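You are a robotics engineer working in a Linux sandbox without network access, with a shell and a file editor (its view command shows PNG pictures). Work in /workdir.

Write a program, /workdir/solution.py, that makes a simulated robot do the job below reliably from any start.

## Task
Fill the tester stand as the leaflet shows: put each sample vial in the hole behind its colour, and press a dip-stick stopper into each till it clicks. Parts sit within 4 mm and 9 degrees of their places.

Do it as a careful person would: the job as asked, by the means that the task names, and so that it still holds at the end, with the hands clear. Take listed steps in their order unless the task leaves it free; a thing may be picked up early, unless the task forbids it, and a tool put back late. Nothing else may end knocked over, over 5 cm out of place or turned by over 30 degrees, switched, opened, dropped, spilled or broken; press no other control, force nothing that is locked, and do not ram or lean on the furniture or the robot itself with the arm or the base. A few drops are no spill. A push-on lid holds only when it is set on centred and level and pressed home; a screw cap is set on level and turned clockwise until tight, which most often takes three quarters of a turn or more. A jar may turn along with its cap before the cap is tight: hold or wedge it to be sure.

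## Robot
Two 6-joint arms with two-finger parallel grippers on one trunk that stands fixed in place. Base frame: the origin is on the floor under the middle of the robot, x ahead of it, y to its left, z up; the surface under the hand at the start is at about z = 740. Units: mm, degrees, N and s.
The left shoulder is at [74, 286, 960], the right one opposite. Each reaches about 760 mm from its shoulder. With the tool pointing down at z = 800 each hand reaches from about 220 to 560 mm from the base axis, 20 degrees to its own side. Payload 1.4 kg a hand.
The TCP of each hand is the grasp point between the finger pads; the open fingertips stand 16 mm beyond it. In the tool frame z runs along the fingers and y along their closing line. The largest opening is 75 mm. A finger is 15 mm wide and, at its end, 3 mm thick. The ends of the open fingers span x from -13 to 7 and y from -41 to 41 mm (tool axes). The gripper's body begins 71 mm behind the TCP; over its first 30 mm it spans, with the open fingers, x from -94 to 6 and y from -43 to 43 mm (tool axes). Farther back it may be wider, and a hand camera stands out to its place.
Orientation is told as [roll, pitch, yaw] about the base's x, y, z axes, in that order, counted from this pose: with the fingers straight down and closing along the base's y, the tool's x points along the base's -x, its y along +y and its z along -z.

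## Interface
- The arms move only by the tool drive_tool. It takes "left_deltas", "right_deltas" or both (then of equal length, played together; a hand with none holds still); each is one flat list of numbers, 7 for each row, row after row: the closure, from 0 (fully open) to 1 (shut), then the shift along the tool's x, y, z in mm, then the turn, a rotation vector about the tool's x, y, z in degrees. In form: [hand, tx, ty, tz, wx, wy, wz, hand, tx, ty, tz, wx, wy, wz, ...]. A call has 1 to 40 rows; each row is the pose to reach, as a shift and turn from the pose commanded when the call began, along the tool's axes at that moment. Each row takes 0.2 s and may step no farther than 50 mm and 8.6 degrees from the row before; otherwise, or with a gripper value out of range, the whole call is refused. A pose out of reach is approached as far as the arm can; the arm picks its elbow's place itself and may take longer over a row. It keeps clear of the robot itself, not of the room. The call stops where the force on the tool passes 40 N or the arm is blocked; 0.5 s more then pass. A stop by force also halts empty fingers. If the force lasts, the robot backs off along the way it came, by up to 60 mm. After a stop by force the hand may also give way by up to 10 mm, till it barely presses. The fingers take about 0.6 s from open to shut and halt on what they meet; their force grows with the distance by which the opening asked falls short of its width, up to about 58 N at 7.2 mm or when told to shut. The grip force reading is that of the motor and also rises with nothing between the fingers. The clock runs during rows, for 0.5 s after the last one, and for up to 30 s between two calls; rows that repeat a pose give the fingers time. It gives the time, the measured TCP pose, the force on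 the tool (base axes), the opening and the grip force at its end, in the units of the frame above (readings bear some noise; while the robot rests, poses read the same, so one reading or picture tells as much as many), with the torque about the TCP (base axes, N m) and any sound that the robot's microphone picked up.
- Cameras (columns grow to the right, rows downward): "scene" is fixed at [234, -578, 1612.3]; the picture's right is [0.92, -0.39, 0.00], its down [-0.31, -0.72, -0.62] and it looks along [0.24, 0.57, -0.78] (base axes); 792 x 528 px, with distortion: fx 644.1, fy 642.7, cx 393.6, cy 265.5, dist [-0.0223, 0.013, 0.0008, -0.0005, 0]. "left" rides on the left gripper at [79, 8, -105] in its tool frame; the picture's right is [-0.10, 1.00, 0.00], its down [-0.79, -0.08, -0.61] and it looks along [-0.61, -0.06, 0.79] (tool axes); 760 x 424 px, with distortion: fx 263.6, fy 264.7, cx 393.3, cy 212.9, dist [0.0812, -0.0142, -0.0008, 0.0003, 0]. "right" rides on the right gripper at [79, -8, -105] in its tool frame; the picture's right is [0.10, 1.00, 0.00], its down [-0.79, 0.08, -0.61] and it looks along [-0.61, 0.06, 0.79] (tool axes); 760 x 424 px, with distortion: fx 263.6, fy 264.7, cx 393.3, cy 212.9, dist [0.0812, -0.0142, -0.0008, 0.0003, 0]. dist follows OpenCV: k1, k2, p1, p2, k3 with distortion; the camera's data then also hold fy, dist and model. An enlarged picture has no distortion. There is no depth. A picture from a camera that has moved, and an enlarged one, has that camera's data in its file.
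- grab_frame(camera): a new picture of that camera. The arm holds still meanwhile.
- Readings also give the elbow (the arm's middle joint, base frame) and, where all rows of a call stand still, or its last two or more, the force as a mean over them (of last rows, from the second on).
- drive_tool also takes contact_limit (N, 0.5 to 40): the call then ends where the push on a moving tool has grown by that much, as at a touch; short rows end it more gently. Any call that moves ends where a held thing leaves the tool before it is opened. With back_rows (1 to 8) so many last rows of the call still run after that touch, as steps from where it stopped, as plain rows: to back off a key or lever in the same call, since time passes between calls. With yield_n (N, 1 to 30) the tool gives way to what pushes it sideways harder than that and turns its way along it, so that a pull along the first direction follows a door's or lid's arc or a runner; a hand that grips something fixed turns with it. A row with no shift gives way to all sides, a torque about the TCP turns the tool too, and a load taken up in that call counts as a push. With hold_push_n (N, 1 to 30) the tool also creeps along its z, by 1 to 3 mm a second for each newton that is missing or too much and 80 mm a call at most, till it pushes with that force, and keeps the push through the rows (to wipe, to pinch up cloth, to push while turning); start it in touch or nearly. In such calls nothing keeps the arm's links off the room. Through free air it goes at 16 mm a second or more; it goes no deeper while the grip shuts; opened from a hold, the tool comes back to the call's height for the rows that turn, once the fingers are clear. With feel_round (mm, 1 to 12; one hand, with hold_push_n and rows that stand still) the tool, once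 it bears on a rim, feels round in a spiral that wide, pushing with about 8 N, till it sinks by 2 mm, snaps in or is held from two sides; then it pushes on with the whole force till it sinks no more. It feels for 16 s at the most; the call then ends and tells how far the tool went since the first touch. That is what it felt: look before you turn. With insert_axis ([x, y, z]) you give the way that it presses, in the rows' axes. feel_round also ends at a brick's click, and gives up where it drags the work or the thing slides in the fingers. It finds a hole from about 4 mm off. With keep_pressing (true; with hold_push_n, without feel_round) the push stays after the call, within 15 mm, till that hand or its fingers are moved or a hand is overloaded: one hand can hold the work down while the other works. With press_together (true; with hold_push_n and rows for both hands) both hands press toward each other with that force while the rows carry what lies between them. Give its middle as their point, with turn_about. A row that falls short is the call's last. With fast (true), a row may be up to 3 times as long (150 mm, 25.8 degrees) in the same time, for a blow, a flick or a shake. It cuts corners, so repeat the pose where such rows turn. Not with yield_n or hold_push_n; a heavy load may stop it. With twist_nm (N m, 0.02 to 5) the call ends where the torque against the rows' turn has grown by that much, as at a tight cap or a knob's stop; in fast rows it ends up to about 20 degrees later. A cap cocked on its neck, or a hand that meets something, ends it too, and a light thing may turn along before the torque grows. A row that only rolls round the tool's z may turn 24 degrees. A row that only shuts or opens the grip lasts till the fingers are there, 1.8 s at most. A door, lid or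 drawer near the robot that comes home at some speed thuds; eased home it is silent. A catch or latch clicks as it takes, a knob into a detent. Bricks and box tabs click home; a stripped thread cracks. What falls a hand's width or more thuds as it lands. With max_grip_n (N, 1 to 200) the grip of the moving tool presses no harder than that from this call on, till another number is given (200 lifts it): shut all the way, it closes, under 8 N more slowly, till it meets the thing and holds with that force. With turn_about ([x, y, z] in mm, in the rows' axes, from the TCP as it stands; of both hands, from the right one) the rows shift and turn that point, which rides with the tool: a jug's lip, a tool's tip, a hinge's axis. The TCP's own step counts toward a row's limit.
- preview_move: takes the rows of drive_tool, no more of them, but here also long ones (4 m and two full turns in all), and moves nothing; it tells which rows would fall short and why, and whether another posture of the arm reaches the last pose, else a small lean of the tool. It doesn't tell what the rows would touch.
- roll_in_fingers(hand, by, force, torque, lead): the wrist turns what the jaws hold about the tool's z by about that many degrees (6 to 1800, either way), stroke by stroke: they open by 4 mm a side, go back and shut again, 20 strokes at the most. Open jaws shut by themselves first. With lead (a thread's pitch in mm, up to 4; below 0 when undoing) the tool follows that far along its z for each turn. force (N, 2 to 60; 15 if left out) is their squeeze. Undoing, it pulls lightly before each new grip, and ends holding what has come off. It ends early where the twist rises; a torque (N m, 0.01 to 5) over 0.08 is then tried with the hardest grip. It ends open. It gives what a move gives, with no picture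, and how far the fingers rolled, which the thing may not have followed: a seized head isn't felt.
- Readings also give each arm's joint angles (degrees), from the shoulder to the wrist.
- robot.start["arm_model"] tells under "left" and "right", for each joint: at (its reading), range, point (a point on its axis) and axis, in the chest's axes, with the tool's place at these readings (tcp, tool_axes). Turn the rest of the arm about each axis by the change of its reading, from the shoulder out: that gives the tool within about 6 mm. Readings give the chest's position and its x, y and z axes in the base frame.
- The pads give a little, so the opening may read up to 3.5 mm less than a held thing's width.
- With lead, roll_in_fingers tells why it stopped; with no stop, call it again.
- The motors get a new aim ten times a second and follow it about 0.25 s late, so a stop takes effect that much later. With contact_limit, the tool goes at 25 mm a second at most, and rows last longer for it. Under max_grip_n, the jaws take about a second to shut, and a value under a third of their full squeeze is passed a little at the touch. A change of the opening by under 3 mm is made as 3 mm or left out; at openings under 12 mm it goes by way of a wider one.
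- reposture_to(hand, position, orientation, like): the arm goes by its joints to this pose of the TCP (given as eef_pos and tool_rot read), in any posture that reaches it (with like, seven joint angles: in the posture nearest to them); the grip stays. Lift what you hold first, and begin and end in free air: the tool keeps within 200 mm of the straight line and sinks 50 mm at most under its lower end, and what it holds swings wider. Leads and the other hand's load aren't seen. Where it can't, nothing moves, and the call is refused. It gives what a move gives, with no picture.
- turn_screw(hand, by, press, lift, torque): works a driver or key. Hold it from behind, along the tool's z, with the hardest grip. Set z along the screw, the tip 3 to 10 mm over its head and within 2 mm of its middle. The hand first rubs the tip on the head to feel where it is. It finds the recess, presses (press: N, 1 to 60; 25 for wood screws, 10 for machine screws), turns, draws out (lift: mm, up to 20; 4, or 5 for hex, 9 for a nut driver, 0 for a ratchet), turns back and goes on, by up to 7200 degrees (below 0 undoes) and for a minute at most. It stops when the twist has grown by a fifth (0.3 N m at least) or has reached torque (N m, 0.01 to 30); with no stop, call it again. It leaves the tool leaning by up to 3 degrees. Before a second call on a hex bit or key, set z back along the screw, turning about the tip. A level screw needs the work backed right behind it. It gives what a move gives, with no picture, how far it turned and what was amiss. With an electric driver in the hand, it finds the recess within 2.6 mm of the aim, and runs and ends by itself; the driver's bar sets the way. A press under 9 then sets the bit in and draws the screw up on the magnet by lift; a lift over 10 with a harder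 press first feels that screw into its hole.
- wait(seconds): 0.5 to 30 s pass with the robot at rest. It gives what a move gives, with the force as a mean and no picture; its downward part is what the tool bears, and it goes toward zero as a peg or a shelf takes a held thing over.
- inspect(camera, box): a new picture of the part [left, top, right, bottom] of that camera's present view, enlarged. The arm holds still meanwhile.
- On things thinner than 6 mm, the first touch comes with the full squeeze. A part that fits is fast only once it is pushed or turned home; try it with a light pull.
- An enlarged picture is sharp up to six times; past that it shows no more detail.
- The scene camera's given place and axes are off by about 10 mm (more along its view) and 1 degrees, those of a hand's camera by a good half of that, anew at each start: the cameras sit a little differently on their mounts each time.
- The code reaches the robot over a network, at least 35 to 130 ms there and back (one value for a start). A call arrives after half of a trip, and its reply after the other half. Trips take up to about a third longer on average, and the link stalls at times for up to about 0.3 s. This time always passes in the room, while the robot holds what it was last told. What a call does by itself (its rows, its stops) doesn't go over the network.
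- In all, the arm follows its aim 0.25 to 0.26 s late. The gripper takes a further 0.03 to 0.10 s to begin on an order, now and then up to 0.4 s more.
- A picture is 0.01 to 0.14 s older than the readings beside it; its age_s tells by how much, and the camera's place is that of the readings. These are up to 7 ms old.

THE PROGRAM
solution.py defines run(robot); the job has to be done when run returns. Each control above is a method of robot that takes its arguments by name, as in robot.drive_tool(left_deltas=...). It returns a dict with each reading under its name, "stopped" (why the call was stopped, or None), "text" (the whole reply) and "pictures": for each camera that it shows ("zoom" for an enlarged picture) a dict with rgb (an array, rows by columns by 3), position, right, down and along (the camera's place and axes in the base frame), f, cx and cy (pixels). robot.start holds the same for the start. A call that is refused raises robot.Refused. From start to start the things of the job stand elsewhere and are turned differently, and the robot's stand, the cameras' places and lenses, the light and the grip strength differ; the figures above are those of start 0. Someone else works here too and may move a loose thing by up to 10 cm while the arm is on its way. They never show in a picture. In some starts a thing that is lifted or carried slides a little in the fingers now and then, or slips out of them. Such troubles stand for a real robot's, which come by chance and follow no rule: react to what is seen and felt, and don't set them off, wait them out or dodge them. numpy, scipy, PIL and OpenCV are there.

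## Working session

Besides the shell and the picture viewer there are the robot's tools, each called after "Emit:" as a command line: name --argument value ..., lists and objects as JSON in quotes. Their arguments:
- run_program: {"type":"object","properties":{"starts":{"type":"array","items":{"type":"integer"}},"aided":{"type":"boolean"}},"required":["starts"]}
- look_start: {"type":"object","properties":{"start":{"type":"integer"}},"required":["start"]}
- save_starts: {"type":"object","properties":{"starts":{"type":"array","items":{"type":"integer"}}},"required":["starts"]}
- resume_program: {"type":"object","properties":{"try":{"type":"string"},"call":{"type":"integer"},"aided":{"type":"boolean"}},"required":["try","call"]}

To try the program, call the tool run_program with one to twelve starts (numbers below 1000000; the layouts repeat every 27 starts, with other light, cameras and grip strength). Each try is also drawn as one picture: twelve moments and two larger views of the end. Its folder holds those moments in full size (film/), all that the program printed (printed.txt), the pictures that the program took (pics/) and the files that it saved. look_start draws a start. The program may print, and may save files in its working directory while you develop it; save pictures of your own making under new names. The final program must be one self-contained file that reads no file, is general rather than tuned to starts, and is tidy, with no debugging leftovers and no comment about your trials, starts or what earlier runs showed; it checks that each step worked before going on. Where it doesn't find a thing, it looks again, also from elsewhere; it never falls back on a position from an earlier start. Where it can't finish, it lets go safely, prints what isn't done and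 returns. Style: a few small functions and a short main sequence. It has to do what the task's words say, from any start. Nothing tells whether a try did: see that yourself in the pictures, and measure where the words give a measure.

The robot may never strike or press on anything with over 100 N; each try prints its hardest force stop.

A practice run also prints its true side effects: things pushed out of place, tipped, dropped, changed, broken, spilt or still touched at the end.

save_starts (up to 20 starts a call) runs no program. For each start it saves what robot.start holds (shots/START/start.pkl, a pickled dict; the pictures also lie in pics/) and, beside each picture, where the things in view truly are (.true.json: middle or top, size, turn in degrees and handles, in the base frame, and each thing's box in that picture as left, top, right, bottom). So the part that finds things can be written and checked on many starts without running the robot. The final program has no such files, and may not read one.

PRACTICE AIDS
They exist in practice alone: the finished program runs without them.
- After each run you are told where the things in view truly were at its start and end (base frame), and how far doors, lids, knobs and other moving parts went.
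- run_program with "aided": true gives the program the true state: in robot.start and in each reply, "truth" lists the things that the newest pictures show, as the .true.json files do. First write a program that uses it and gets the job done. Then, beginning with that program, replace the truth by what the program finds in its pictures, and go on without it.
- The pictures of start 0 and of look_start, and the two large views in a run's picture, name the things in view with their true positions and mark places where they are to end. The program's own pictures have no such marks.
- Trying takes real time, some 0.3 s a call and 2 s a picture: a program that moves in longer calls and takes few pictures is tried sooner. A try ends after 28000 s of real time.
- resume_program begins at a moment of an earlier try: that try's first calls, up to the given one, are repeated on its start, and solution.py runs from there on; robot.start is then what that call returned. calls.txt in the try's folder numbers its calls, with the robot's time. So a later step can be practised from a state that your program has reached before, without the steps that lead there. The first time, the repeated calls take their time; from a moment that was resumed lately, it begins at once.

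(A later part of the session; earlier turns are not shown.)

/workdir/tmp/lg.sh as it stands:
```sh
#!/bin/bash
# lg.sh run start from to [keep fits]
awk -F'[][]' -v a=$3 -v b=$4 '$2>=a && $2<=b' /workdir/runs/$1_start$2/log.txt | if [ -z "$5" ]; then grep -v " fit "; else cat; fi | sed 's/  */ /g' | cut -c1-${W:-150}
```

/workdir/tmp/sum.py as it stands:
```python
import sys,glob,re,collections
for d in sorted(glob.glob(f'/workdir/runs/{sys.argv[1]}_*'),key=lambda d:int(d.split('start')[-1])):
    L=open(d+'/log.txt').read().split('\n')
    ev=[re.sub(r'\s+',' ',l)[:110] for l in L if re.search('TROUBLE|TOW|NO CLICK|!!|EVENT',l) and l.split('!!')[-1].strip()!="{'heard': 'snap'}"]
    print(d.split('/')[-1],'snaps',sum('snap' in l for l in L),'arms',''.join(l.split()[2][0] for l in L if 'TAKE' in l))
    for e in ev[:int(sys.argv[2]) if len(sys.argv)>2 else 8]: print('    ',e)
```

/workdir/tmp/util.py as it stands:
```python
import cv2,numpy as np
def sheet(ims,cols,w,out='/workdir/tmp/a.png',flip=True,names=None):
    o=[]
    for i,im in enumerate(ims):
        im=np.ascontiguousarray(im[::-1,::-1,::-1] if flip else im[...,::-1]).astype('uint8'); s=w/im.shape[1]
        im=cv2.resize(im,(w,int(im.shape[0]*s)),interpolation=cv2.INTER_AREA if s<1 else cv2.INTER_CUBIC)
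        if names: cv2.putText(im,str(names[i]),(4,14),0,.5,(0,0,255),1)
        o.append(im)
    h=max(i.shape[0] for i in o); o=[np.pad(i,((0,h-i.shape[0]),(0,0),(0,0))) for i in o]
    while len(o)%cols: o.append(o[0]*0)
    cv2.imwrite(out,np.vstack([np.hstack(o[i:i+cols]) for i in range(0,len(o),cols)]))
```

Emit:
run_program --starts '[36,42,43,44,45,46,48,49,50,51]' --aided true

```text
start 36: the program ran to its end; ended at 530 s after 471 calls; force stops 0; side effects: none; picture: runs/031_start36/film.png
truly, at the start (base frame, mm): marble tester stand middle [575.0, 102.0, 753.0], turned -6.0 degrees; pink sample vial middle [586.0, 251.0, 768.0], turned -66.0 degrees; green sample vial middle [567.0, 200.0, 768.0], turned -66.0 degrees; yellow sample vial middle [571.0, 285.0, 768.0], turned -66.0 degrees; purple sample vial middle [536.0, 270.0, 768.0], turned -66.0 degrees; orange sample vial middle [602.0, 216.0, 768.0], turned -66.0 degrees; blue sample vial middle [552.0, 235.0, 768.0], turned -66.0 degrees; dip-stick stopper middle [483.0, -68.0, 772.0], turned -80.0 degrees; dip-stick stopper middle [489.0, -105.0, 772.0], turned -80.0 degrees; dip-stick stopper middle [496.0, -143.0, 772.0], turned -80.0 degrees; dip-stick stopper middle [520.0, -61.0, 772.0], turned -80.0 degrees; dip-stick stopper middle [527.0, -98.0, 772.0], turned -80.0 degrees; dip-stick stopper middle [534.0, -136.0, 772.0], turned -80.0 degrees; stopper block middle [508.0, -102.0, 763.0], turned -80.0 degrees; blue roll-on bottle middle [495.0, -298.0, 773.0], turned -90.0 degrees; vial block middle [569.0, 243.0, 748.0], turned -66.0 degrees
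truly, at the end (base frame, mm): marble tester stand middle [556.0, 120.0, 753.0], turned -6.0 degrees; pink sample vial middle [473.0, 140.0, 771.0], turned -83.0 degrees; green sample vial middle [507.0, 136.0, 771.0], turned -73.0 degrees; yellow sample vial middle [540.0, 132.0, 771.0], turned -85.0 degrees; purple sample vial middle [574.0, 128.0, 771.0], turned -85.0 degrees; orange sample vial middle [608.0, 124.0, 771.0], turned -75.0 degrees; blue sample vial middle [642.0, 121.0, 771.0], turned -75.0 degrees; dip-stick stopper middle [642.0, 121.0, 781.0], turned -56.0 degrees; dip-stick stopper middle [574.0, 128.0, 781.0], turned -54.0 degrees; dip-stick stopper middle [507.0, 136.0, 781.0], turned -53.0 degrees; dip-stick stopper middle [608.0, 124.0, 781.0], turned -60.0 degrees; dip-stick stopper middle [540.0, 132.0, 781.0], turned -58.0 degrees; dip-stick stopper middle [473.0, 140.0, 781.0], turned -53.0 degrees; purple roll-on bottle middle [495.0, -354.0, 773.0], turned -90.0 degrees; yellow roll-on bottle middle [495.0, -410.0, 773.0], turned -90.0 degrees; blue roll-on bottle middle [495.0, -298.0, 773.0], turned -90.0 degrees

start 42: the program ran to its end; ended at 529 s after 441 calls; force stops 0; side effects: none; picture: runs/031_start42/film.png
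truly, at the start (base frame, mm): marble tester stand middle [513.0, -53.0, 753.0], turned 30.0 degrees; pink sample vial middle [541.0, 188.0, 768.0], turned -85.0 degrees; green sample vial middle [507.0, 147.0, 768.0], turned -85.0 degrees; yellow sample vial middle [538.0, 226.0, 768.0], turned -85.0 degrees; purple sample vial middle [500.0, 223.0, 768.0], turned -85.0 degrees; orange sample vial middle [545.0, 150.0, 768.0], turned -85.0 degrees; blue sample vial middle [504.0, 185.0, 768.0], turned -85.0 degrees; dip-stick stopper middle [525.0, -174.0, 772.0], turned -112.0 degrees; dip-stick stopper middle [510.0, -209.0, 772.0], turned -112.0 degrees; dip-stick stopper middle [496.0, -244.0, 772.0], turned -112.0 degrees; dip-stick stopper middle [560.0, -188.0, 772.0], turned -112.0 degrees; dip-stick stopper middle [546.0, -223.0, 772.0], turned -112.0 degrees; dip-stick stopper middle [532.0, -259.0, 772.0], turned -112.0 degrees; purple roll-on bottle middle [495.0, -454.0, 773.0], turned -90.0 degrees; yellow roll-on bottle middle [495.0, -510.0, 773.0], turned -90.0 degrees; blue roll-on bottle middle [495.0, -398.0, 773.0], turned -90.0 degrees
truly, at the end (base frame, mm): marble tester stand middle [513.0, -53.0, 753.0], turned 30.0 degrees; pink sample vial middle [435.0, -87.0, 771.0], turned -120.0 degrees; green sample vial middle [464.0, -70.0, 771.0], turned -107.0 degrees; yellow sample vial middle [494.0, -52.0, 771.0], turned -115.0 degrees; purple sample vial middle [523.0, -36.0, 771.0], turned -112.0 degrees; orange sample vial middle [552.0, -19.0, 771.0], turned -101.0 degrees; blue sample vial middle [582.0, -3.0, 771.0], turned -101.0 degrees; dip-stick stopper middle [494.0, -52.0, 781.0], turned -98.0 degrees; dip-stick stopper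 middle [552.0, -19.0, 781.0], turned -94.0 degrees; dip-stick stopper middle [582.0, -3.0, 781.0], turned -91.0 degrees; dip-stick stopper middle [435.0, -87.0, 781.0], turned -96.0 degrees; dip-stick stopper middle [464.0, -70.0, 781.0], turned -94.0 degrees; dip-stick stopper middle [523.0, -36.0, 781.0], turned -87.0 degrees; blue roll-on bottle middle [495.0, -398.0, 773.0], turned -90.0 degrees; purple roll-on bottle middle [495.0, -454.0, 773.0], turned -90.0 degrees; yellow roll-on bottle middle [495.0, -510.0, 773.0], turned -90.0 degrees

start 43: the program ran to its end; ended at 459 s after 421 calls; force stops 0; side effects: none; picture: runs/031_start43/film.png
truly, at the start (base frame, mm): marble tester stand middle [518.0, -22.0, 753.0], turned -152.0 degrees; pink sample vial middle [505.0, 189.0, 768.0], turned -54.0 degrees; green sample vial middle [496.0, 136.0, 768.0], turned -54.0 degrees; yellow sample vial middle [483.0, 219.0, 768.0], turned -54.0 degrees; purple sample vial middle [452.0, 197.0, 768.0], turned -54.0 degrees; orange sample vial middle [527.0, 158.0, 768.0], turned -54.0 degrees; blue sample vial middle [474.0, 166.0, 768.0], turned -54.0 degrees; dip-stick stopper middle [486.0, -144.0, 772.0], turned -112.0 degrees; dip-stick stopper middle [472.0, -179.0, 772.0], turned -112.0 degrees; dip-stick stopper middle [458.0, -214.0, 772.0], turned -112.0 degrees; dip-stick stopper middle [522.0, -158.0, 772.0], turned -112.0 degrees; dip-stick stopper middle [507.0, -193.0, 772.0], turned -112.0 degrees; dip-stick stopper middle [493.0, -228.0, 772.0], turned -112.0 degrees; stopper block middle [490.0, -186.0, 763.0], turned -112.0 degrees; blue roll-on bottle middle [495.0, -398.0, 773.0], turned -90.0 degrees; red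 roll-on bottle middle [555.0, -398.0, 773.0], turned -90.0 degrees
truly, at the end (base frame, mm): marble tester stand middle [518.0, -22.0, 753.0], turned -152.0 degrees; pink sample vial middle [597.0, 8.0, 771.0], turned -66.0 degrees; green sample vial middle [568.0, -7.0, 771.0], turned -67.0 degrees; yellow sample vial middle [537.0, -23.0, 771.0], turned -77.0 degrees; purple sample vial middle [507.0, -39.0, 771.0], turned -74.0 degrees; orange sample vial middle [477.0, -55.0, 771.0], turned -77.0 degrees; blue sample vial middle [447.0, -71.0, 771.0], turned -80.0 degrees; dip-stick stopper middle [507.0, -39.0, 781.0], turned -101.0 degrees; dip-stick stopper middle [568.0, -7.0, 781.0], turned -98.0 degrees; dip-stick stopper middle [597.0, 8.0, 781.0], turned -94.0 degrees; dip-stick stopper middle [447.0, -71.0, 781.0], turned -98.0 degrees; dip-stick stopper middle [477.0, -55.0, 781.0], turned -94.0 degrees; dip-stick stopper middle [537.0, -23.0, 781.0], turned -92.0 degrees; blue roll-on bottle middle [495.0, -398.0, 773.0], turned -90.0 degrees; purple roll-on bottle middle [495.0, -454.0, 773.0], turned -90.0 degrees; yellow roll-on bottle middle [495.0, -510.0, 773.0], turned -90.0 degrees

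start 44: the program ran to its end; ended at 522 s after 477 calls; force stops 0; side effects: none; picture: runs/031_start44/film.png
truly, at the start (base frame, mm): marble tester stand middle [440.0, -88.0, 753.0], turned -145.0 degrees; pink sample vial middle [572.0, 131.0, 768.0], turned -95.0 degrees; green sample vial middle [531.0, 96.0, 768.0], turned -95.0 degrees; yellow sample vial middle [576.0, 168.0, 768.0], turned -95.0 degrees; purple sample vial middle [538.0, 172.0, 768.0], turned -95.0 degrees; orange sample vial middle [569.0, 93.0, 768.0], turned -95.0 degrees; blue sample vial middle [535.0, 134.0, 768.0], turned -95.0 degrees; dip-stick stopper middle [370.0, -225.0, 772.0], turned -80.0 degrees; dip-stick stopper middle [376.0, -263.0, 772.0], turned -80.0 degrees; dip-stick stopper middle [383.0, -300.0, 772.0], turned -80.0 degrees; dip-stick stopper middle [407.0, -219.0, 772.0], turned -80.0 degrees; dip-stick stopper middle [414.0, -256.0, 772.0], turned -80.0 degrees; dip-stick stopper middle [420.0, -294.0, 772.0], turned -80.0 degrees; stopper block middle [395.0, -260.0, 763.0], turned -80.0 degrees; blue roll-on bottle middle [445.0, -398.0, 773.0], turned -90.0 degrees; red roll-on bottle middle [505.0, -398.0, 773.0], turned -90.0 degrees
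truly, at the end (base frame, mm): marble tester stand middle [440.0, -88.0, 753.0], turned -145.0 degrees; pink sample vial middle [516.0, -48.0, 771.0], turned -114.0 degrees; green sample vial middle [488.0, -67.0, 771.0], turned -112.0 degrees; yellow sample vial middle [460.0, -86.0, 771.0], turned -126.0 degrees; purple sample vial middle [433.0, -105.0, 771.0], turned -125.0 degrees; orange sample vial middle [404.0, -125.0, 771.0], turned -121.0 degrees; blue sample vial middle [376.0, -144.0, 771.0], turned -127.0 degrees; dip-stick stopper middle [516.0, -48.0, 781.0], turned -65.0 degrees; dip-stick stopper middle [488.0, -67.0, 781.0], turned -58.0 degrees; dip-stick stopper middle [460.0, -86.0, 781.0], turned -52.0 degrees; dip-stick stopper middle [433.0, -105.0, 781.0], turned -66.0 degrees; dip-stick stopper middle [404.0, -125.0, 781.0], turned -60.0 degrees; dip-stick stopper middle [376.0, -144.0, 781.0], turned -56.0 degrees; blue roll-on bottle middle [445.0, -398.0, 773.0], turned -90.0 degrees; stopper block middle [391.0, -260.0, 763.0], turned -80.0 degrees; purple roll-on bottle middle [445.0, -454.0, 773.0], turned -90.0 degrees

start 45: the program ran to its end; ended at 489 s after 445 calls; force stops 0; side effects: none; picture: runs/031_start45/film.png
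truly, at the start (base frame, mm): marble tester stand middle [561.0, 58.0, 753.0], turned -17.0 degrees; pink sample vial middle [533.0, 255.0, 768.0], turned -68.0 degrees; green sample vial middle [512.0, 206.0, 768.0], turned -68.0 degrees; yellow sample vial middle [519.0, 291.0, 768.0], turned -68.0 degrees; purple sample vial middle [484.0, 277.0, 768.0], turned -68.0 degrees; orange sample vial middle [547.0, 220.0, 768.0], turned -68.0 degrees; blue sample vial middle [498.0, 241.0, 768.0], turned -68.0 degrees; dip-stick stopper middle [505.0, -89.0, 772.0], turned -97.0 degrees; dip-stick stopper middle [501.0, -127.0, 772.0], turned -97.0 degrees; dip-stick stopper middle [496.0, -164.0, 772.0], turned -97.0 degrees; dip-stick stopper middle [543.0, -93.0, 772.0], turned -97.0 degrees; dip-stick stopper middle [538.0, -131.0, 772.0], turned -97.0 degrees; dip-stick stopper middle [534.0, -169.0, 772.0], turned -97.0 degrees; vial block middle [516.0, 248.0, 748.0], turned -68.0 degrees; yellow roll-on bottle middle [545.0, -410.0, 773.0], turned -90.0 degrees; purple roll-on bottle middle [545.0, -354.0, 773.0], turned -90.0 degrees
truly, at the end (base frame, mm): marble tester stand middle [561.0, 58.0, 753.0], turned -17.0 degrees; pink sample vial middle [483.0, 93.0, 771.0], turned -92.0 degrees; green sample vial middle [516.0, 83.0, 771.0], turned -80.0 degrees; yellow sample vial middle [548.0, 73.0, 771.0], turned -93.0 degrees; purple sample vial middle [581.0, 63.0, 771.0], turned -96.0 degrees; orange sample vial middle [612.0, 53.0, 771.0], turned -84.0 degrees; blue sample vial middle [644.0, 42.0, 771.0], turned -104.0 degrees; dip-stick stopper middle [644.0, 42.0, 781.0], turned -80.0 degrees; dip-stick stopper middle [612.0, 53.0, 781.0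], turned -77.0 degrees; dip-stick stopper middle [548.0, 73.0, 781.0], turned -77.0 degrees; dip-stick stopper middle [581.0, 63.0, 781.0], turned -84.0 degrees; dip-stick stopper middle [483.0, 93.0, 781.0], turned -76.0 degrees; dip-stick stopper middle [516.0, 83.0, 781.0], turned -73.0 degrees; purple roll-on bottle middle [545.0, -354.0, 773.0], turned -90.0 degrees; yellow roll-on bottle middle [545.0, -410.0, 773.0], turned -90.0 degrees; vial block middle [501.0, 248.0, 748.0], turned -68.0 degrees

start 46: the program ran to its end; ended at 494 s after 423 calls; force stops 0; side effects: none; picture: runs/031_start46/film.png
truly, at the start (base frame, mm): marble tester stand middle [492.0, -64.0, 753.0], turned -83.0 degrees; pink sample vial middle [509.0, 146.0, 768.0], turned -78.0 degrees; green sample vial middle [480.0, 101.0, 768.0], turned -78.0 degrees; yellow sample vial middle [501.0, 183.0, 768.0], turned -78.0 degrees; purple sample vial middle [464.0, 175.0, 768.0], turned -78.0 degrees; orange sample vial middle [517.0, 109.0, 768.0], turned -78.0 degrees; blue sample vial middle [472.0, 138.0, 768.0], turned -78.0 degrees; dip-stick stopper middle [442.0, -214.0, 772.0], turned -99.0 degrees; dip-stick stopper middle [437.0, -252.0, 772.0], turned -99.0 degrees; dip-stick stopper middle [431.0, -289.0, 772.0], turned -99.0 degrees; dip-stick stopper middle [480.0, -220.0, 772.0], turned -99.0 degrees; dip-stick stopper middle [474.0, -257.0, 772.0], turned -99.0 degrees; dip-stick stopper middle [468.0, -295.0, 772.0], turned -99.0 degrees; yellow roll-on bottle middle [445.0, -510.0, 773.0], turned -90.0 degrees; purple roll-on bottle middle [445.0, -454.0, 773.0], turned -90.0 degrees; blue roll-on bottle middle [445.0, -398.0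, 773.0], turned -90.0 degrees
truly, at the end (base frame, mm): marble tester stand middle [492.0, -64.0, 753.0], turned -83.0 degrees; pink sample vial middle [492.0, 22.0, 771.0], turned -94.0 degrees; green sample vial middle [496.0, -12.0, 771.0], turned -87.0 degrees; yellow sample vial middle [499.0, -46.0, 771.0], turned -102.0 degrees; purple sample vial middle [503.0, -80.0, 771.0], turned -105.0 degrees; orange sample vial middle [507.0, -113.0, 771.0], turned -98.0 degrees; blue sample vial middle [511.0, -147.0, 771.0], turned -101.0 degrees; dip-stick stopper middle [499.0, -46.0, 781.0], turned -84.0 degrees; dip-stick stopper middle [496.0, -12.0, 781.0], turned -72.0 degrees; dip-stick stopper middle [492.0, 22.0, 781.0], turned -63.0 degrees; dip-stick stopper middle [511.0, -147.0, 781.0], turned -91.0 degrees; dip-stick stopper middle [507.0, -113.0, 781.0], turned -82.0 degrees; dip-stick stopper middle [503.0, -80.0, 781.0], turned -72.0 degrees; blue roll-on bottle middle [445.0, -398.0, 773.0], turned -90.0 degrees; purple roll-on bottle middle [445.0, -454.0, 773.0], turned -90.0 degrees; yellow roll-on bottle middle [445.0, -510.0, 773.0], turned -90.0 degrees

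start 48: the program ran to its end; ended at 534 s after 481 calls; force stops 0; side effects: none; picture: runs/031_start48/film.png
truly, at the start (base frame, mm): marble tester stand middle [531.0, 71.0, 753.0], turned 173.0 degrees; pink sample vial middle [537.0, 235.0, 768.0], turned -90.0 degrees; green sample vial middle [499.0, 197.0, 768.0], turned -90.0 degrees; yellow sample vial middle [537.0, 273.0, 768.0], turned -90.0 degrees; purple sample vial middle [499.0, 273.0, 768.0], turned -90.0 degrees; orange sample vial middle [537.0, 197.0, 768.0], turned -90.0 degrees; blue sample vial middle [499.0, 235.0, 768.0], turned -90.0 degrees; dip-stick stopper middle [539.0, -83.0, 772.0], turned -128.0 degrees; dip-stick stopper middle [516.0, -113.0, 772.0], turned -128.0 degrees; dip-stick stopper middle [492.0, -143.0, 772.0], turned -128.0 degrees; dip-stick stopper middle [569.0, -107.0, 772.0], turned -128.0 degrees; dip-stick stopper middle [546.0, -137.0, 772.0], turned -128.0 degrees; dip-stick stopper middle [522.0, -167.0, 772.0], turned -128.0 degrees; yellow roll-on bottle middle [445.0, -410.0, 773.0], turned -90.0 degrees; purple roll-on bottle middle [445.0, -354.0, 773.0], turned -90.0 degrees; blue roll-on bottle middle [445.0, -298.0, 773.0], turned -90.0 degrees
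truly, at the end (base frame, mm): marble tester stand middle [531.0, 71.0, 753.0], turned 173.0 degrees; pink sample vial middle [613.0, 50.0, 771.0], turned -105.0 degrees; green sample vial middle [579.0, 54.0, 771.0], turned -100.0 degrees; yellow sample vial middle [546.0, 58.0, 771.0], turned -115.0 degrees; purple sample vial middle [512.0, 62.0, 771.0], turned -115.0 degrees; orange sample vial middle [479.0, 67.0, 771.0], turned -105.0 degrees; blue sample vial middle [445.0, 72.0, 771.0], turned -112.0 degrees; dip-stick stopper middle [613.0, 50.0, 781.0], turned -113.0 degrees; dip-stick stopper middle [512.0, 62.0, 781.0], turned -118.0 degrees; dip-stick stopper middle [579.0, 54.0, 781.0], turned -113.0 degrees; dip-stick stopper middle [445.0, 72.0, 781.0], turned -104.0 degrees; dip-stick stopper middle [479.0, 67.0, 781.0], turned -105.0 degrees; dip-stick stopper middle [546.0, 58.0, 781.0], turned -106.0 degrees; purple roll-on bottle middle [445.0, -354.0, 773.0], turned -90.0 degrees; yellow roll-on bottle middle [445.0, -410.0, 773.0], turned -90.0 degrees; blue roll-on bottle middle [445.0, -298.0, 773.0], turned -90.0 degrees

start 49: the program ran to its end; ended at 503 s after 453 calls; force stops 0; side effects: none; picture: runs/031_start49/film.png
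truly, at the start (base frame, mm): marble tester stand middle [432.0, -15.0, 753.0], turned -124.0 degrees; pink sample vial middle [572.0, 232.0, 768.0], turned -94.0 degrees; green sample vial middle [532.0, 196.0, 768.0], turned -94.0 degrees; yellow sample vial middle [575.0, 270.0, 768.0], turned -94.0 degrees; purple sample vial middle [537.0, 272.0, 768.0], turned -94.0 degrees; orange sample vial middle [570.0, 194.0, 768.0], turned -94.0 degrees; blue sample vial middle [534.0, 234.0, 768.0], turned -94.0 degrees; dip-stick stopper middle [431.0, -205.0, 772.0], turned -81.0 degrees; dip-stick stopper middle [437.0, -242.0, 772.0], turned -81.0 degrees; dip-stick stopper middle [443.0, -280.0, 772.0], turned -81.0 degrees; dip-stick stopper middle [468.0, -199.0, 772.0], turned -81.0 degrees; dip-stick stopper middle [474.0, -236.0, 772.0], turned -81.0 degrees; dip-stick stopper middle [480.0, -274.0, 772.0], turned -81.0 degrees; yellow roll-on bottle middle [445.0, -460.0, 773.0], turned -90.0 degrees; purple roll-on bottle middle [445.0, -404.0, 773.0], turned -90.0 degrees; blue roll-on bottle middle [445.0, -348.0, 773.0], turned -90.0 degrees
truly, at the end (base frame, mm): marble tester stand middle [432.0, -15.0, 753.0], turned -124.0 degrees; pink sample vial middle [487.0, 50.0, 771.0], turned -115.0 degrees; green sample vial middle [468.0, 22.0, 771.0], turned -114.0 degrees; yellow sample vial middle [449.0, -6.0, 771.0], turned -131.0 degrees; purple sample vial middle [431.0, -34.0, 771.0], turned -136.0 degrees; orange sample vial middle [412.0, -62.0, 771.0], turned -127.0 degrees; blue sample vial middle [393.0, -91.0, 771.0], turned -136.0 degrees; dip-stick stopper middle [449.0, -6.0, 781.0], turned -61.0 degrees; dip-stick stopper middle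 [487.0, 50.0, 781.0], turned -51.0 degrees; dip-stick stopper middle [468.0, 22.0, 781.0], turned -47.0 degrees; dip-stick stopper middle [393.0, -91.0, 781.0], turned -65.0 degrees; dip-stick stopper middle [412.0, -62.0, 781.0], turned -58.0 degrees; dip-stick stopper middle [431.0, -34.0, 781.0], turned -49.0 degrees; purple roll-on bottle middle [445.0, -404.0, 773.0], turned -90.0 degrees; blue roll-on bottle middle [445.0, -348.0, 773.0], turned -90.0 degrees; yellow roll-on bottle middle [445.0, -460.0, 773.0], turned -90.0 degrees

start 50: the program ran to its end; ended at 506 s after 457 calls; force stops 0; side effects: none; picture: runs/031_start50/film.png
truly, at the start (base frame, mm): marble tester stand middle [469.0, -7.0, 753.0], turned 136.0 degrees; pink sample vial middle [570.0, 200.0, 768.0], turned -55.0 degrees; green sample vial middle [560.0, 147.0, 768.0], turned -55.0 degrees; yellow sample vial middle [548.0, 231.0, 768.0], turned -55.0 degrees; purple sample vial middle [517.0, 209.0, 768.0], turned -55.0 degrees; orange sample vial middle [591.0, 169.0, 768.0], turned -55.0 degrees; blue sample vial middle [538.0, 178.0, 768.0], turned -55.0 degrees; dip-stick stopper middle [578.0, -169.0, 772.0], turned -111.0 degrees; dip-stick stopper middle [565.0, -204.0, 772.0], turned -111.0 degrees; dip-stick stopper middle [552.0, -240.0, 772.0], turned -111.0 degrees; dip-stick stopper middle [614.0, -182.0, 772.0], turned -111.0 degrees; dip-stick stopper middle [601.0, -218.0, 772.0], turned -111.0 degrees; dip-stick stopper middle [587.0, -253.0, 772.0], turned -111.0 degrees; blue roll-on bottle middle [445.0, -348.0, 773.0], turned -90.0 degrees; red roll-on bottle middle [505.0, -348.0, 773.0], turned -90.0 degrees; purple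 roll-on bottle middle [445.0, -404.0, 773.0], turned -90.0 degrees
truly, at the end (base frame, mm): marble tester stand middle [469.0, -7.0, 753.0], turned 136.0 degrees; pink sample vial middle [522.0, -74.0, 771.0], turned -82.0 degrees; green sample vial middle [498.0, -50.0, 771.0], turned -74.0 degrees; yellow sample vial middle [474.0, -26.0, 771.0], turned -87.0 degrees; purple sample vial middle [450.0, -2.0, 771.0], turned -79.0 degrees; orange sample vial middle [425.0, 21.0, 771.0], turned -78.0 degrees; blue sample vial middle [401.0, 44.0, 771.0], turned -77.0 degrees; dip-stick stopper middle [450.0, -2.0, 781.0], turned -88.0 degrees; dip-stick stopper middle [498.0, -50.0, 781.0], turned -92.0 degrees; dip-stick stopper middle [522.0, -74.0, 781.0], turned -92.0 degrees; dip-stick stopper middle [401.0, 44.0, 781.0], turned -78.0 degrees; dip-stick stopper middle [425.0, 21.0, 781.0], turned -78.0 degrees; dip-stick stopper middle [474.0, -26.0, 781.0], turned -82.0 degrees; blue roll-on bottle middle [445.0, -348.0, 773.0], turned -90.0 degrees; purple roll-on bottle middle [445.0, -404.0, 773.0], turned -90.0 degrees; yellow roll-on bottle middle [445.0, -460.0, 773.0], turned -90.0 degrees

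start 51: the program ran to its end; ended at 498 s after 435 calls; force stops 0; side effects: none; picture: runs/031_start51/film.png
truly, at the start (base frame, mm): marble tester stand middle [610.0, 67.0, 753.0], turned 16.0 degrees; pink sample vial middle [541.0, 232.0, 768.0], turned -96.0 degrees; green sample vial middle [499.0, 198.0, 768.0], turned -96.0 degrees; yellow sample vial middle [545.0, 270.0, 768.0], turned -96.0 degrees; purple sample vial middle [507.0, 274.0, 768.0], turned -96.0 degrees; orange sample vial middle [537.0, 194.0, 768.0], turned -96.0 degrees; blue sample vial middle [503.0, 236.0, 768.0], turned -96.0 degrees; dip-stick stopper middle [487.0, -51.0, 772.0], turned -72.0 degrees; dip-stick stopper middle [499.0, -87.0, 772.0], turned -72.0 degrees; dip-stick stopper middle [510.0, -123.0, 772.0], turned -72.0 degrees; dip-stick stopper middle [523.0, -39.0, 772.0], turned -72.0 degrees; dip-stick stopper middle [535.0, -75.0, 772.0], turned -72.0 degrees; dip-stick stopper middle [546.0, -112.0, 772.0], turned -72.0 degrees; yellow roll-on bottle middle [495.0, -410.0, 773.0], turned -90.0 degrees; purple roll-on bottle middle [495.0, -354.0, 773.0], turned -90.0 degrees; green roll-on bottle middle [555.0, -410.0, 773.0], turned -90.0 degrees
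truly, at the end (base frame, mm): marble tester stand middle [592.0, 78.0, 753.0], turned 18.0 degrees; pink sample vial middle [509.0, 61.0, 771.0], turned -114.0 degrees; green sample vial middle [541.0, 72.0, 771.0], turned -106.0 degrees; yellow sample vial middle [572.0, 82.0, 771.0], turned -116.0 degrees; purple sample vial middle [605.0, 93.0, 771.0], turned -116.0 degrees; orange sample vial middle [637.0, 103.0, 771.0], turned -102.0 degrees; blue sample vial middle [670.0, 113.0, 771.0], turned -104.0 degrees; dip-stick stopper middle [670.0, 113.0, 781.0], turned -50.0 degrees; dip-stick stopper middle [605.0, 93.0, 781.0], turned -51.0 degrees; dip-stick stopper middle [541.0, 72.0, 781.0], turned -56.0 degrees; dip-stick stopper middle [637.0, 103.0, 781.0], turned -55.0 degrees; dip-stick stopper middle [572.0, 82.0, 781.0], turned -56.0 degrees; dip-stick stopper middle [509.0, 61.0, 781.0], turned -55.0 degrees; purple roll-on bottle middle [495.0, -354.0, 773.0], turned -90.0 degrees; yellow roll-on bottle middle [495.0, -410.0, 773.0], turned -90.0 degrees; blue roll-on bottle middle [495.0, -298.0, 773.0], turned -90.0 degrees
```

```bash
cd /workdir && python3 tmp/sum.py 031 8
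```

```text
031_start36 snaps 6 arms lllllllllllr
     [26] TOW left 2 [-0.8 0.6 0. ] 25
     [218] EVENT slip [array([ 3.1, -2.7]), array([ 0.6, -0.5]), array([-0.3, 0.3]), array([-0.3, 0.3]), array([0. 
     [261] TROUBLE the stopper did not go in
     [312] EVENT slip [array([ 4.3, -18.3]), array([ 0.6, -0.2]), array([ 0.6, -0.2]), array([ 0.6, -0.2]), array([
     [386] EVENT slip [array([ 2.8, -8.2]), array([ 1.6, -1.6]), array([ 1.7, -1. ]), array([ 1.5, -0.8]), array([ 
031_start42 snaps 6 arms llllllrrrrrr
     [172] EVENT slip [array([ 0.9, -0.8]), array([-0.6, 0.5]), array([-0.3, 0.3]), array([-0.2, 0.2]), array([0., 
     [277] EVENT slip [array([ 2.6, -0.9]), array([2.4, 0.2]), array([2.3, 0.5]), array([2.3, 0.5]), array([2.3, 0.
     [349] EVENT slip [array([ 2.8, -0.3]), array([2.7, 0.2]), array([2.7, 0.2]), array([2.7, 0.2]), array([2.7, 0.
     [390] EVENT slip [array([ 2.9, -0.1]), array([ 3., -0.]), array([ 2.9, -0.1]), array([ 2.9, -0.1]), array([ 2.
031_start43 snaps 6 arms llllllrrrrrr
     [370] EVENT slip [array([ 1.7, -3.9]), array([0.6, 0.9]), array([ 1. , -0.4]), array([ 1., -1.]), array([0.8, 
031_start44 snaps 6 arms llllllrrrrrr
     [78] EVENT vial 0 0.8 [ 0.6 -1.1 -0.4]
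     [222] EVENT slip [array([-0.4, 2.2]), array([-0.8, 2.5]), array([-0.3, 2.1]), array([-0.4, 2.1]), array([-0.4,
     [379] EVENT slip [array([ 2.1, -2.4]), array([ 2.2, -2.9]), array([1.4, 1. ]), array([1.3, 0.8]), array([1.5, 
031_start45 snaps 6 arms llllllllllrrr
     [46] TROUBLE the tester stand was not where it had been
     [52] TROUBLE the tester stand was not where it had been
     [224] TROUBLE fill the stopper block was not where it had been
031_start46 snaps 6 arms llllllrrrrrr
     [279] EVENT slip [array([ 1.7, -3.9]), array([ 1. , -0.4]), array([ 1.3, -2.3]), array([0.8, 0.7]), array([0.8
031_start48 snaps 6 arms llllllllrrrrr
     [220] TROUBLE fill the stopper block was not where it had been
     [247] EVENT slip [array([ 4.3, -18.4]), array([0.4, 0.6]), array([0.4, 0.6]), array([0.3, 1. ]), array([0.4, 0
     [265] TROUBLE the stopper did not go in
031_start49 snaps 6 arms llllllrrrrrr
     [435] EVENT slip [array([2.7, 0.3]), array([2.5, 0.4]), array([2.6, 0.5]), array([2.6, 0.5]), array([2.5, 0.4]
031_start50 snaps 6 arms llllllrrrrrr
     [136] EVENT slip [array([-0.9, 0.8]), array([-0.8, 0.6]), array([-0.7, 0.6]), array([-0.6, 0.4]), array([-1.1,
     [144] TROUBLE the vial did not go in
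     [156] EVENT slip [array([-0. , 4.8]), array([0.6, 4. ]), array([0.4, 4.3]), array([0.5, 4.2]), array([-0.1, 4.
     [256] TROUBLE the stopper did not go in
031_start51 snaps 6 arms llllllllllrr
     [26] TOW left 3 [-0.9 0.5 0. ] 20
```

```bash
cd /workdir && tmp/lg.sh 031 45 0 62 1; echo; tmp/lg.sh 031 45 208 232 1; echo; tmp/lg.sh 031 48 205 226 1; cat runs/031_start45/printed.txt; ls runs/031_start45
```

```text
[7] lens [ 84.6 -9. -102.4]
[10] find right tester stand 0.98 [540.8 59.4 717.9] [-5.7 -3.3 4.6] [ 0.3 -4.1 0. ] -15.8
[13] find right stopper block 0.99 [ 522.7 -127.4 732.8] [0.7 0.4 0.4] [-0.9 0.1 0. ] 84.4
[20] lens [ 78.8 4.9 -101.9]
[23] find left tester stand 0.95 [566.2 56.3 744.1] [ 1.3 -1.4 -1. ] [ 2.8 0. -0. ] -13.9
[26] find left vial block 0.93 [508.9 258.1 741. ] [0.3 0.1 0.2] [-0.2 0.1 0. ] 115.2
[26] TAKE left blue 4 5 41 {0: 'orange', 1: 'pink', 2: 'yellow', 3: 'green', 4: 'blue', 5: 'purple'}
[28] fit left vial block 0.94 [517.5 252.9 741.5] [ 8.9 -4.4 1.2] [ 0.5 0.1 -0. ] 115.2 tip [420.2 257.3 880.3]
[30] fit left vial block 0.94 [516.7 248.3 742.1] [-0.6 -6.1 0.8] [ 0.1 0. -0. ] 114.9 tip [496.4 247.2 816.3]
[30] miss 36 [-1.8 6.3 -0.8] [ 0.5 -0. -0.2]
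[32] fit left vial block 0.96 [516.3 247.8 742. ] [-0.3 -0.7 -0.1] [ 0.1 -0.1 0. ] 114.8 tip [499. 241. 803.3]
[32] miss 20 [1.7 1.1 2.3] [-0. 0.1 -1. ]
[34] fit left vial block 0.98 [516.8 247.8 742.2] [ 0.4 -0.1 0.2] [ 0. -0. 0.] 114.7 tip [498. 241. 789.6]
[34] miss 8 [0.4 0.9 0.5] [-0.3 -0.1 -1.2]
[36] fit left vial block 0.98 [516.5 247.7 741.9] [-0.2 -0.1 -0.2] [-0. -0. 0.] 114.7 tip [497.8 240.8 780.9]
[36] miss 0 [ 0.3 0.8 -0.1] [-0.5 -0.1 -1.2]
[37] grasp [27.4 -0.8 42.3] [-1.7 0.9 33.9]
[42] held [ 0.3 -0.1 -0.3] [-0.2 0.7 -0. ] [([587.0, 91.0, 865.0], 1)] 13.2
[43] fit left tester stand 0.27 [580.1 65.8 733.2] [13.9 -1.8 -6.8] [ 0.2 0.1 -0. ] -14.1 tip [584.3 87.8 878.3]
[46] find left tester stand 0.99 [565.7 68.9 739.7] [ 1.4 -0.7 -1.2] [-0.5 0. 0. ] -14.2
[46] TROUBLE the tester stand was not where it had been
[48] held [ 0.3 0. -0.3] [-0. 0.8 -0. ] [([584.0, 83.0, 866.0], 1)] 13.0
[49] fit left tester stand 0.3 [565.8 64.8 743.6] [ 0.2 -1.9 3.3] [ 1. -0.5 0. ] -14.7 tip [583.1 82. 878.7]
[52] find left tester stand 0.99 [565.8 66.7 740.4] [ 1.7 -0.8 -1.3] [ 0. 0. -0.] -14.2
[52] TROUBLE the tester stand was not where it had been
[54] held [ 0.6 0.2 -0.4] [ 0.1 -2.8 0. ] [([581.0, 84.0, 863.0], 3)] 12.5
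[55] fit left tester stand 0.97 [562.4 53.3 743.7] [ -3.4 -13.5 3.5] [ 0.4 -0.1 0. ] -13.9 tip [580.4 82. 876.4]
[57] fit left tester stand 0.99 [560.4 47.3 743.6] [-2.2 -7. 0.1] [ 0.1 -0.1 0. ] -14.1 tip [644.5 45.6 842. ]
[57] miss 56 [-1. 8.2 0.6] [-0.5 -0.1 -1.4]
[59] fit left tester stand 1.0 [559.9 47.6 743.4] [-0.6 0.1 -0.1] [-0. 0.1 0. ] -14.2 tip [642.3 40.2 824. ]
[59] miss 35 [-0.3 2.4 3.5] [-0.4 -0.5 -2.5]
[61] fit left tester stand 1.01 [559.6 47.6 744.8] [-0.1 0.1 1.2] [ 0.1 0. -0. ] -14.1 tip [641.9 40.1 811.2]
[61] miss 26 [-0.3 2.1 -1.5] [-0.6 -0.9 -2.4]

[209] fit left tester stand 0.88 [562.3 57.9 740.6] [-0.2 -0.2 -0.4] [-0.1 -0. 0. ] -14.2 tip [481. 90.2 810. ]
[209] miss 26 [0.5 1. 1.4] [-0.1 0.4 -2.6]
[210] in [ 0.2 0.7 -0.5] [ 0.7 -0.5 1.6] slack 109.4472780357018
[214] fit left tester stand 0.84 [562.5 59.1 741.7] [0.1 1.4 0.9] [-0. -0.1 0. ] -14.2 tip [478.1 92.5 868.7]
[214] vial 0 0.87 [ 0.1 0.4 -0.6]
[218] find right stopper block 0.99 [ 521.8 -129.6 732.4] [-0.4 0.1 1.1] [ 0. 0.1 -0. ] 84.5
[219] TAKE left white 5 5 41 {0: 'white', 1: 'white', 2: 'white', 3: 'white', 4: 'white', 5: 'white'}
[221] fit left stopper block 0.48 [523.1 -96.9 743. ] [ 1.5 32.6 10.8] [ 0.8 -0.4 0. ] 86.0 tip [452. -38.3 876.8]
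[224] find left stopper block 0.92 [ 535.1 -122.1 739.9] [ 1.4 -1.1 -0.1] [-0. -0.1 0. ] 86.4
[224] TROUBLE fill the stopper block was not where it had been
[227] find left stopper block 0.91 [ 535.3 -122.2 740.4] [ 1. -0.3 0.5] [ 0. -0. 0.] 86.4
[227] TAKE left white 5 5 41 {0: 'white', 1: 'white', 2: 'white', 3: 'white', 4: 'white', 5: 'white'}
[229] fit left stopper block 0.95 [ 521.3 -134.8 744.1] [-14.1 -12.6 3.6] [ 0.8 -0.3 0. ] 86.1 tip [462.5 -33.4 877.4]
[231] fit left stopper block 0.97 [ 518.6 -135.2 743.9] [-3.4 -2.5 1. ] [ 0.2 -0.1 0. ] 86.1 tip [504.5 -90.5 826.4]
[231] miss 36 [ 0.1 5.4 -0.8] [-0.1 0.1 -2.6]

[205] TAKE left white 5 0 32 {0: 'white', 1: 'white', 2: 'white', 3: 'white', 4: 'white', 5: 'white'}
[207] fit left stopper block 0.1 [ 546.6 -118.9 715.2] [ 15. -11.9 -18.3] [ 0. -0. 0.] 52.0 tip [477.8 -18. 879.2]
[210] find left stopper block 0.53 [ 510. -161.1 746.1] [ 1.7 -0.4 0.7] [ 0.7 -0.8 0. ] 53.1
[211] find left stopper block 0.23 [538.2 231.1 711.1] [-0.1 0.8 0. ] [ 0.6 -1. 0. ] 91.0
[212] find left stopper block 0.13 [ 526.6 -237.7 724.8] [ 12. -18.4 -9.7] [-1.1 0.5 0. ] 28.5
[215] find left stopper block 0.59 [ 552.9 -130.7 744. ] [-0.9 1.1 2.1] [ 0.8 -0.8 0. ] 142.9
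[216] find left stopper block 0.15 [ 605.2 -124.4 706.8] [ 30.7 -21.2 -23. ] [-0.3 -0.3 0. ] 98.3
[217] find left stopper block 0.09 [ 592.3 -161.2 748.4] [-7.7 2.9 5.2] [ 0.8 -0.9 0. ] 143.3
[220] find left stopper block 0.95 [ 539.2 -125.4 745.4] [-0.2 1.2 1.1] [ 0.3 -0. 0. ] 53.3
[220] TROUBLE fill the stopper block was not where it had been
[223] find left stopper block 0.96 [ 533. -131.4 743.9] [0.2 0.7 1.2] [ 0.3 -0.4 0. ] 52.9
[223] TAKE left white 5 0 35 {0: 'white', 1: 'white', 2: 'white', 3: 'white', 4: 'white', 5: 'white'}
[225] fit left stopper block 0.97 [ 528.7 -135. 746.7] [-5.8 -4.7 2.9] [ 0.5 0.2 -0. ] 52.9 tip [488. -40.5 878. ]
calls.txt
film
film.png
held.pkl
log.pkl
log.txt
pics
printed.txt
solution.py
```

View /workdir/runs/031_start45/film.png

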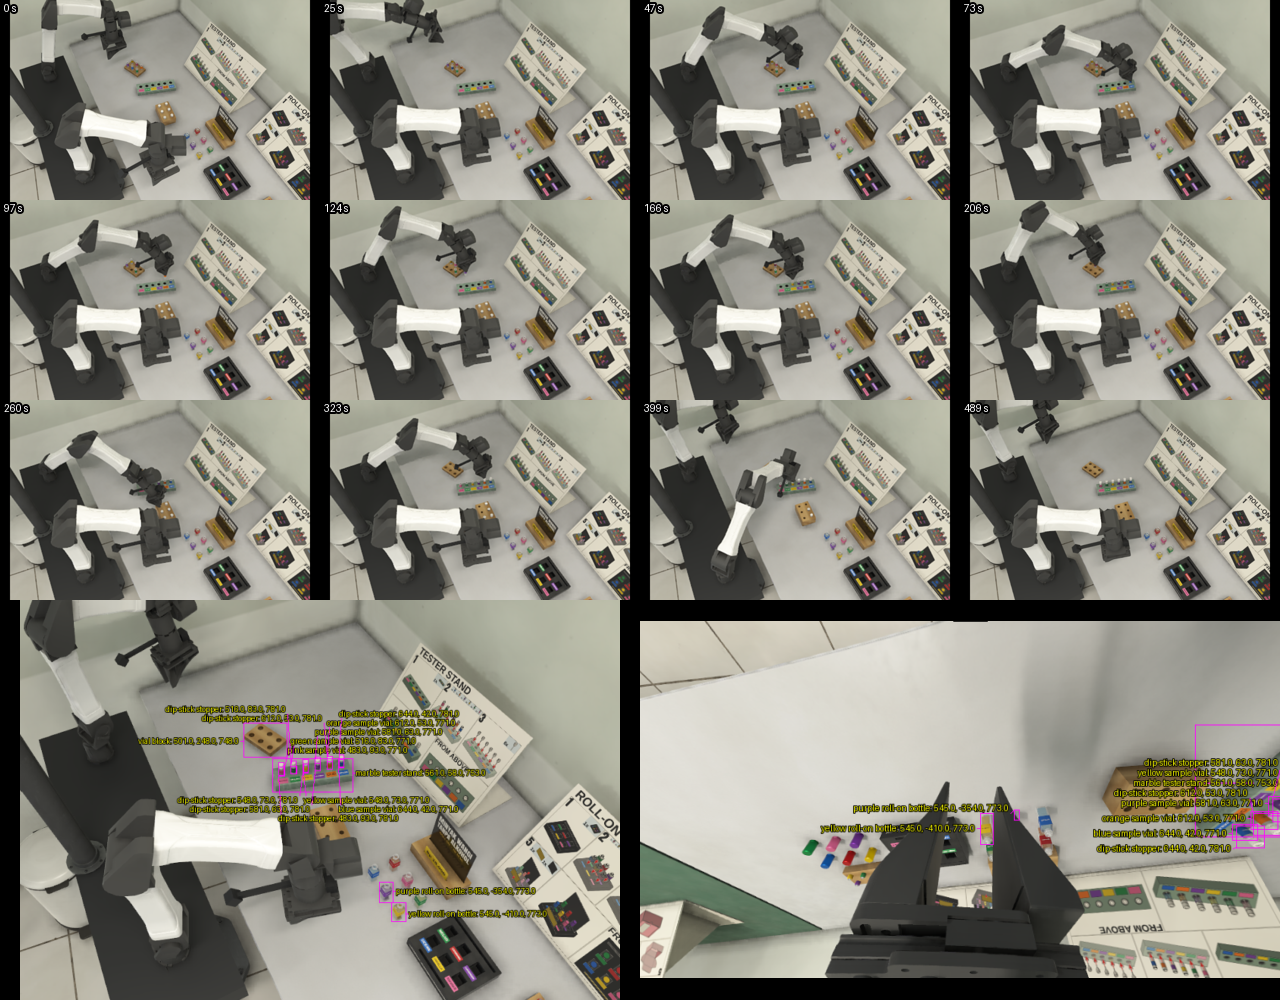

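```bash
cd /workdir && cat tmp/off.py tmp/t30.py tmp/tr.py; python3 tmp/tr.py 031_start45 0 230 "vial block" | awk '{k=$0; sub(/^[^ ]* /,"",k); if(k!=p)print; p=k}' | cut -c1-160 | head -20
```

```text
import sys,glob,pickle,re;sys.path.insert(0,'/workdir/tmp')
from pics import files
from util import sheet
exec(''.join(open(f'/workdir/src/{n}.py').read() for n in ('a_base','b_vision','c_arm','d_main')))
np.set_printoptions(precision=1, suppress=True, linewidth=200)
def note(*a): print(*a)
_c={}
def load(run):
    if run not in _c: _c[run]=files(f'/workdir/runs/{run}')
    return _c[run]
def view(run,n):
    F,log,V=load(run);pic,cast,cam,hand,op=V[n]
    return View(dict(pic,rgb=cv2.imread(F[n])[...,::-1]),cast,cam,hand,op)
def vec(s): return np.array([float(x) for x in s.split()])
def draw(v,pose,edges,col=(255,0,0),im=None):
    im=np.clip(v.rgb,0,255).astype('uint8').copy() if im is None else im
    for p in v.project(apply(pose,np.array(edges)[:,:3])): cv2.circle(im,(int(p[0]*16),int(p[1]*16)),10,col,-1,cv2.LINE_AA,4)
    return im
exec(open('/workdir/tmp/off.py').read())
def logged(run,n):
    l=[l for l in open(f'/workdir/runs/{run}/log.txt') if l.startswith(f'[{n}]') and (' fit ' in l or ' find ' in l)][0]
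    g=re.findall(r'\[([^\]]*)\]',l);yaw=float(re.search(r'\] (-?[\d.]+)( tip|$)',l.strip())[1])
    return frame(vec(g[1]),turn(-vec(g[3]))@turn(UP*yaw))
def show(v,pose,thing):
    E=np.array(thing.edges(v.eye(pose)));im=np.clip(v.rgb*1.7,0,255).astype('uint8').copy()
    sc=v.focus[0]/np.median(norm(E[:,:3]-v.eye(pose),axis=1))
    p,nm,off,found=find_edges(v,pose,E,max(sc,2.5));ok=found&(abs(off)<max(1.2,0.6*sc))
    draw(v,pose,E[ok],(0,255,0),im);draw(v,pose,E[~ok],(255,0,0),im);return im
if __name__=='__main__':
  run='030_start36';ims=[]
  for n in (35,37,41,23):
    v=view(run,n);S=Stand();pose=logged(run,n)
    ims.append(show(v,pose,S))
    for share in (-0.06,-0.03,0,0.03,0.06):
        p,q=fit(v,frame(share*(v.camera-pose)[:3,3])@pose,S.edges,(20,20,15,0.7,0.7,3));print(n,share,round(q,2),p[:3,3],righting(p))
    p,q=fit(v,pose,S.edges,(20,20,15,4,4,3));print('free',round(q,2),p[:3,3],righting(p))
  sheet(ims,2,900)
"""tr.py RUN_startS from to key : the true part nearest the working hand, in the hand's frame"""
import pickle,numpy as np,sys
exec(open('/workdir/src/a_base.py').read())
np.set_printoptions(precision=1,suppress=True,linewidth=200)
log,_=pickle.load(open(f'/workdir/runs/{sys.argv[1]}/log.pkl','rb'))
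for n,k,kw,r in log:
    if int(sys.argv[2])<=n<=int(sys.argv[3]) and k=='drive_tool':
        s='left' if 'left_deltas' in kw else 'right'
        p=np.array(r[s+'_eef_pos'])
        T=sorted([t for t in r['truth'] if sys.argv[4] in t['name']],key=lambda t:np.linalg.norm(np.array(t['centre'])-p))[:1]
        print(n,p,np.array(r[s+'_tool_rot']),r[s+'_width'],np.array(r[s+'_force']),[(t['centre'],t['tilt'],t['yaw']) for t in T],[t['centre'][:2] for t in r['truth'] if 'marble' in t['name']],r.get('heard') or '')
1 [294.  377.2 965.8] [ 0.3 -4.6 18.1] 75.0 [0.7 0.4 0.6] [([516.0, 248.0, 748.0], 0, -68.0)] [[561.0, 58.0]] 
2 [ 431.1 -338.  1053.2] [  0.4 -54.7  -6.2] 75.0 [ 1.3 -1.1  1.7] [] [[561.0, 58.0]] 
4 [ 438.5 -271.1 1062.3] [  0.3 -59.4   4.2] 75.0 [-0.8  0.2  1. ] [([516.0, 248.0, 748.0], 0, -68.0)] [[561.0, 58.0]] 
6 [ 439.5 -204.5 1062. ] [  0.1 -59.8  14.1] 75.0 [-0.6  0.  -1.1] [([516.0, 248.0, 748.0], 0, -68.0)] [[561.0, 58.0]] 
8 [ 328.4 -146.7  977.2] [ -0.1 -28.2  29.8] 75.0 [ 0.5 -0.2  0.2] [([516.0, 248.0, 748.0], 0, -68.0)] [[561.0, 58.0]] 
11 [ 327.9 -146.   976.6] [  1.8 -24.4  29.2] 75.0 [-3.9 -0.6 -1.2] [([516.0, 248.0, 748.0], 0, -68.0)] [[561.0, 58.0]] 
14 [ 295.1 -374.1  965.9] [  2.4  -1.9 -19.2] 75.0 [ 0.1  1.  -0.5] [] [[561.0, 58.0]] 
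15 [ 430.6  340.  1053.6] [ -0.3 -54.7   6.2] 75.0 [1.2 0.5 0.5] [([516.0, 248.0, 748.0], 0, -68.0)] [[561.0, 58.0]] 
17 [ 439.8  272.7 1063.4] [  0.  -59.7  -4.2] 75.0 [0.6 1.1 0.6] [([516.0, 248.0, 748.0], 0, -68.0)] [[561.0, 58.0]] 
19 [ 439.9  203.5 1062.5] [ -0.2 -59.8 -14.2] 75.0 [-2.5  1.1 -1.3] [([516.0, 248.0, 748.0], 0, -68.0)] [[561.0, 58.0]] 
21 [327.6 146.6 976.2] [  0.1 -28.2 -30.1] 75.0 [-0.7  0.6 -0.8] [([516.0, 248.0, 748.0], 0, -68.0)] [[561.0, 58.0]] 
24 [327.  145.5 975.2] [ -2.3 -29.  -29. ] 75.0 [ 1.  -1.4  1.3] [([516.0, 248.0, 748.0], 0, -68.0)] [[561.0, 58.0]] 
27 [414.9 257.5 896.9] [ -2.5 -42.8  -6. ] 30.4 [-0.8 -0.8  0.7] [([516.0, 248.0, 748.0], 0, -68.0)] [[561.0, 58.0]] 
29 [491.  247.3 832.8] [ -3.5 -42.5  -5.1] 30.4 [-1.6 -0.1  0.2] [([516.0, 248.0, 748.0], 0, -68.0)] [[561.0, 58.0]] 
31 [493.4 241.1 819.8] [ -3.9 -42.8  -5.5] 30.4 [-0.6  0.3  0.9] [([516.0, 248.0, 748.0], 0, -68.0)] [[561.0, 58.0]] 
33 [492.6 241.4 806.2] [ -4.  -42.7  -5.5] 30.4 [-1.4  0.3  0.6] [([516.0, 248.0, 748.0], 0, -68.0)] [[561.0, 58.0]] 
35 [492.5 241.2 797.5] [ -4.  -42.7  -5.5] 30.4 [-2.   0.2  1.9] [([516.0, 248.0, 748.0], 0, -68.0)] [[561.0, 58.0]] 
37 [492.  241.2 797.1] [ -3.9 -42.6  -5.6] 13.2 [-0.2 -0.3  0.8] [([516.0, 248.0, 748.0], 0, -68.0)] [[561.0, 58.0]] 
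39 [489.1 241.2 849.8] [ -3.9 -42.   -5.6] 13.2 [-0.2 -0.3 -2.4] [([513.0, 248.0, 748.0], 0, -69.0)] [[561.0, 58.0]] 
40 [486.  241.6 888.5] [ -3.9 -41.6  -5.5] 13.2 [ 0.2  0.6 -2.1] [([513.0, 248.0, 748.0], 0, -69.0)] [[561.0, 58.0]] 
```

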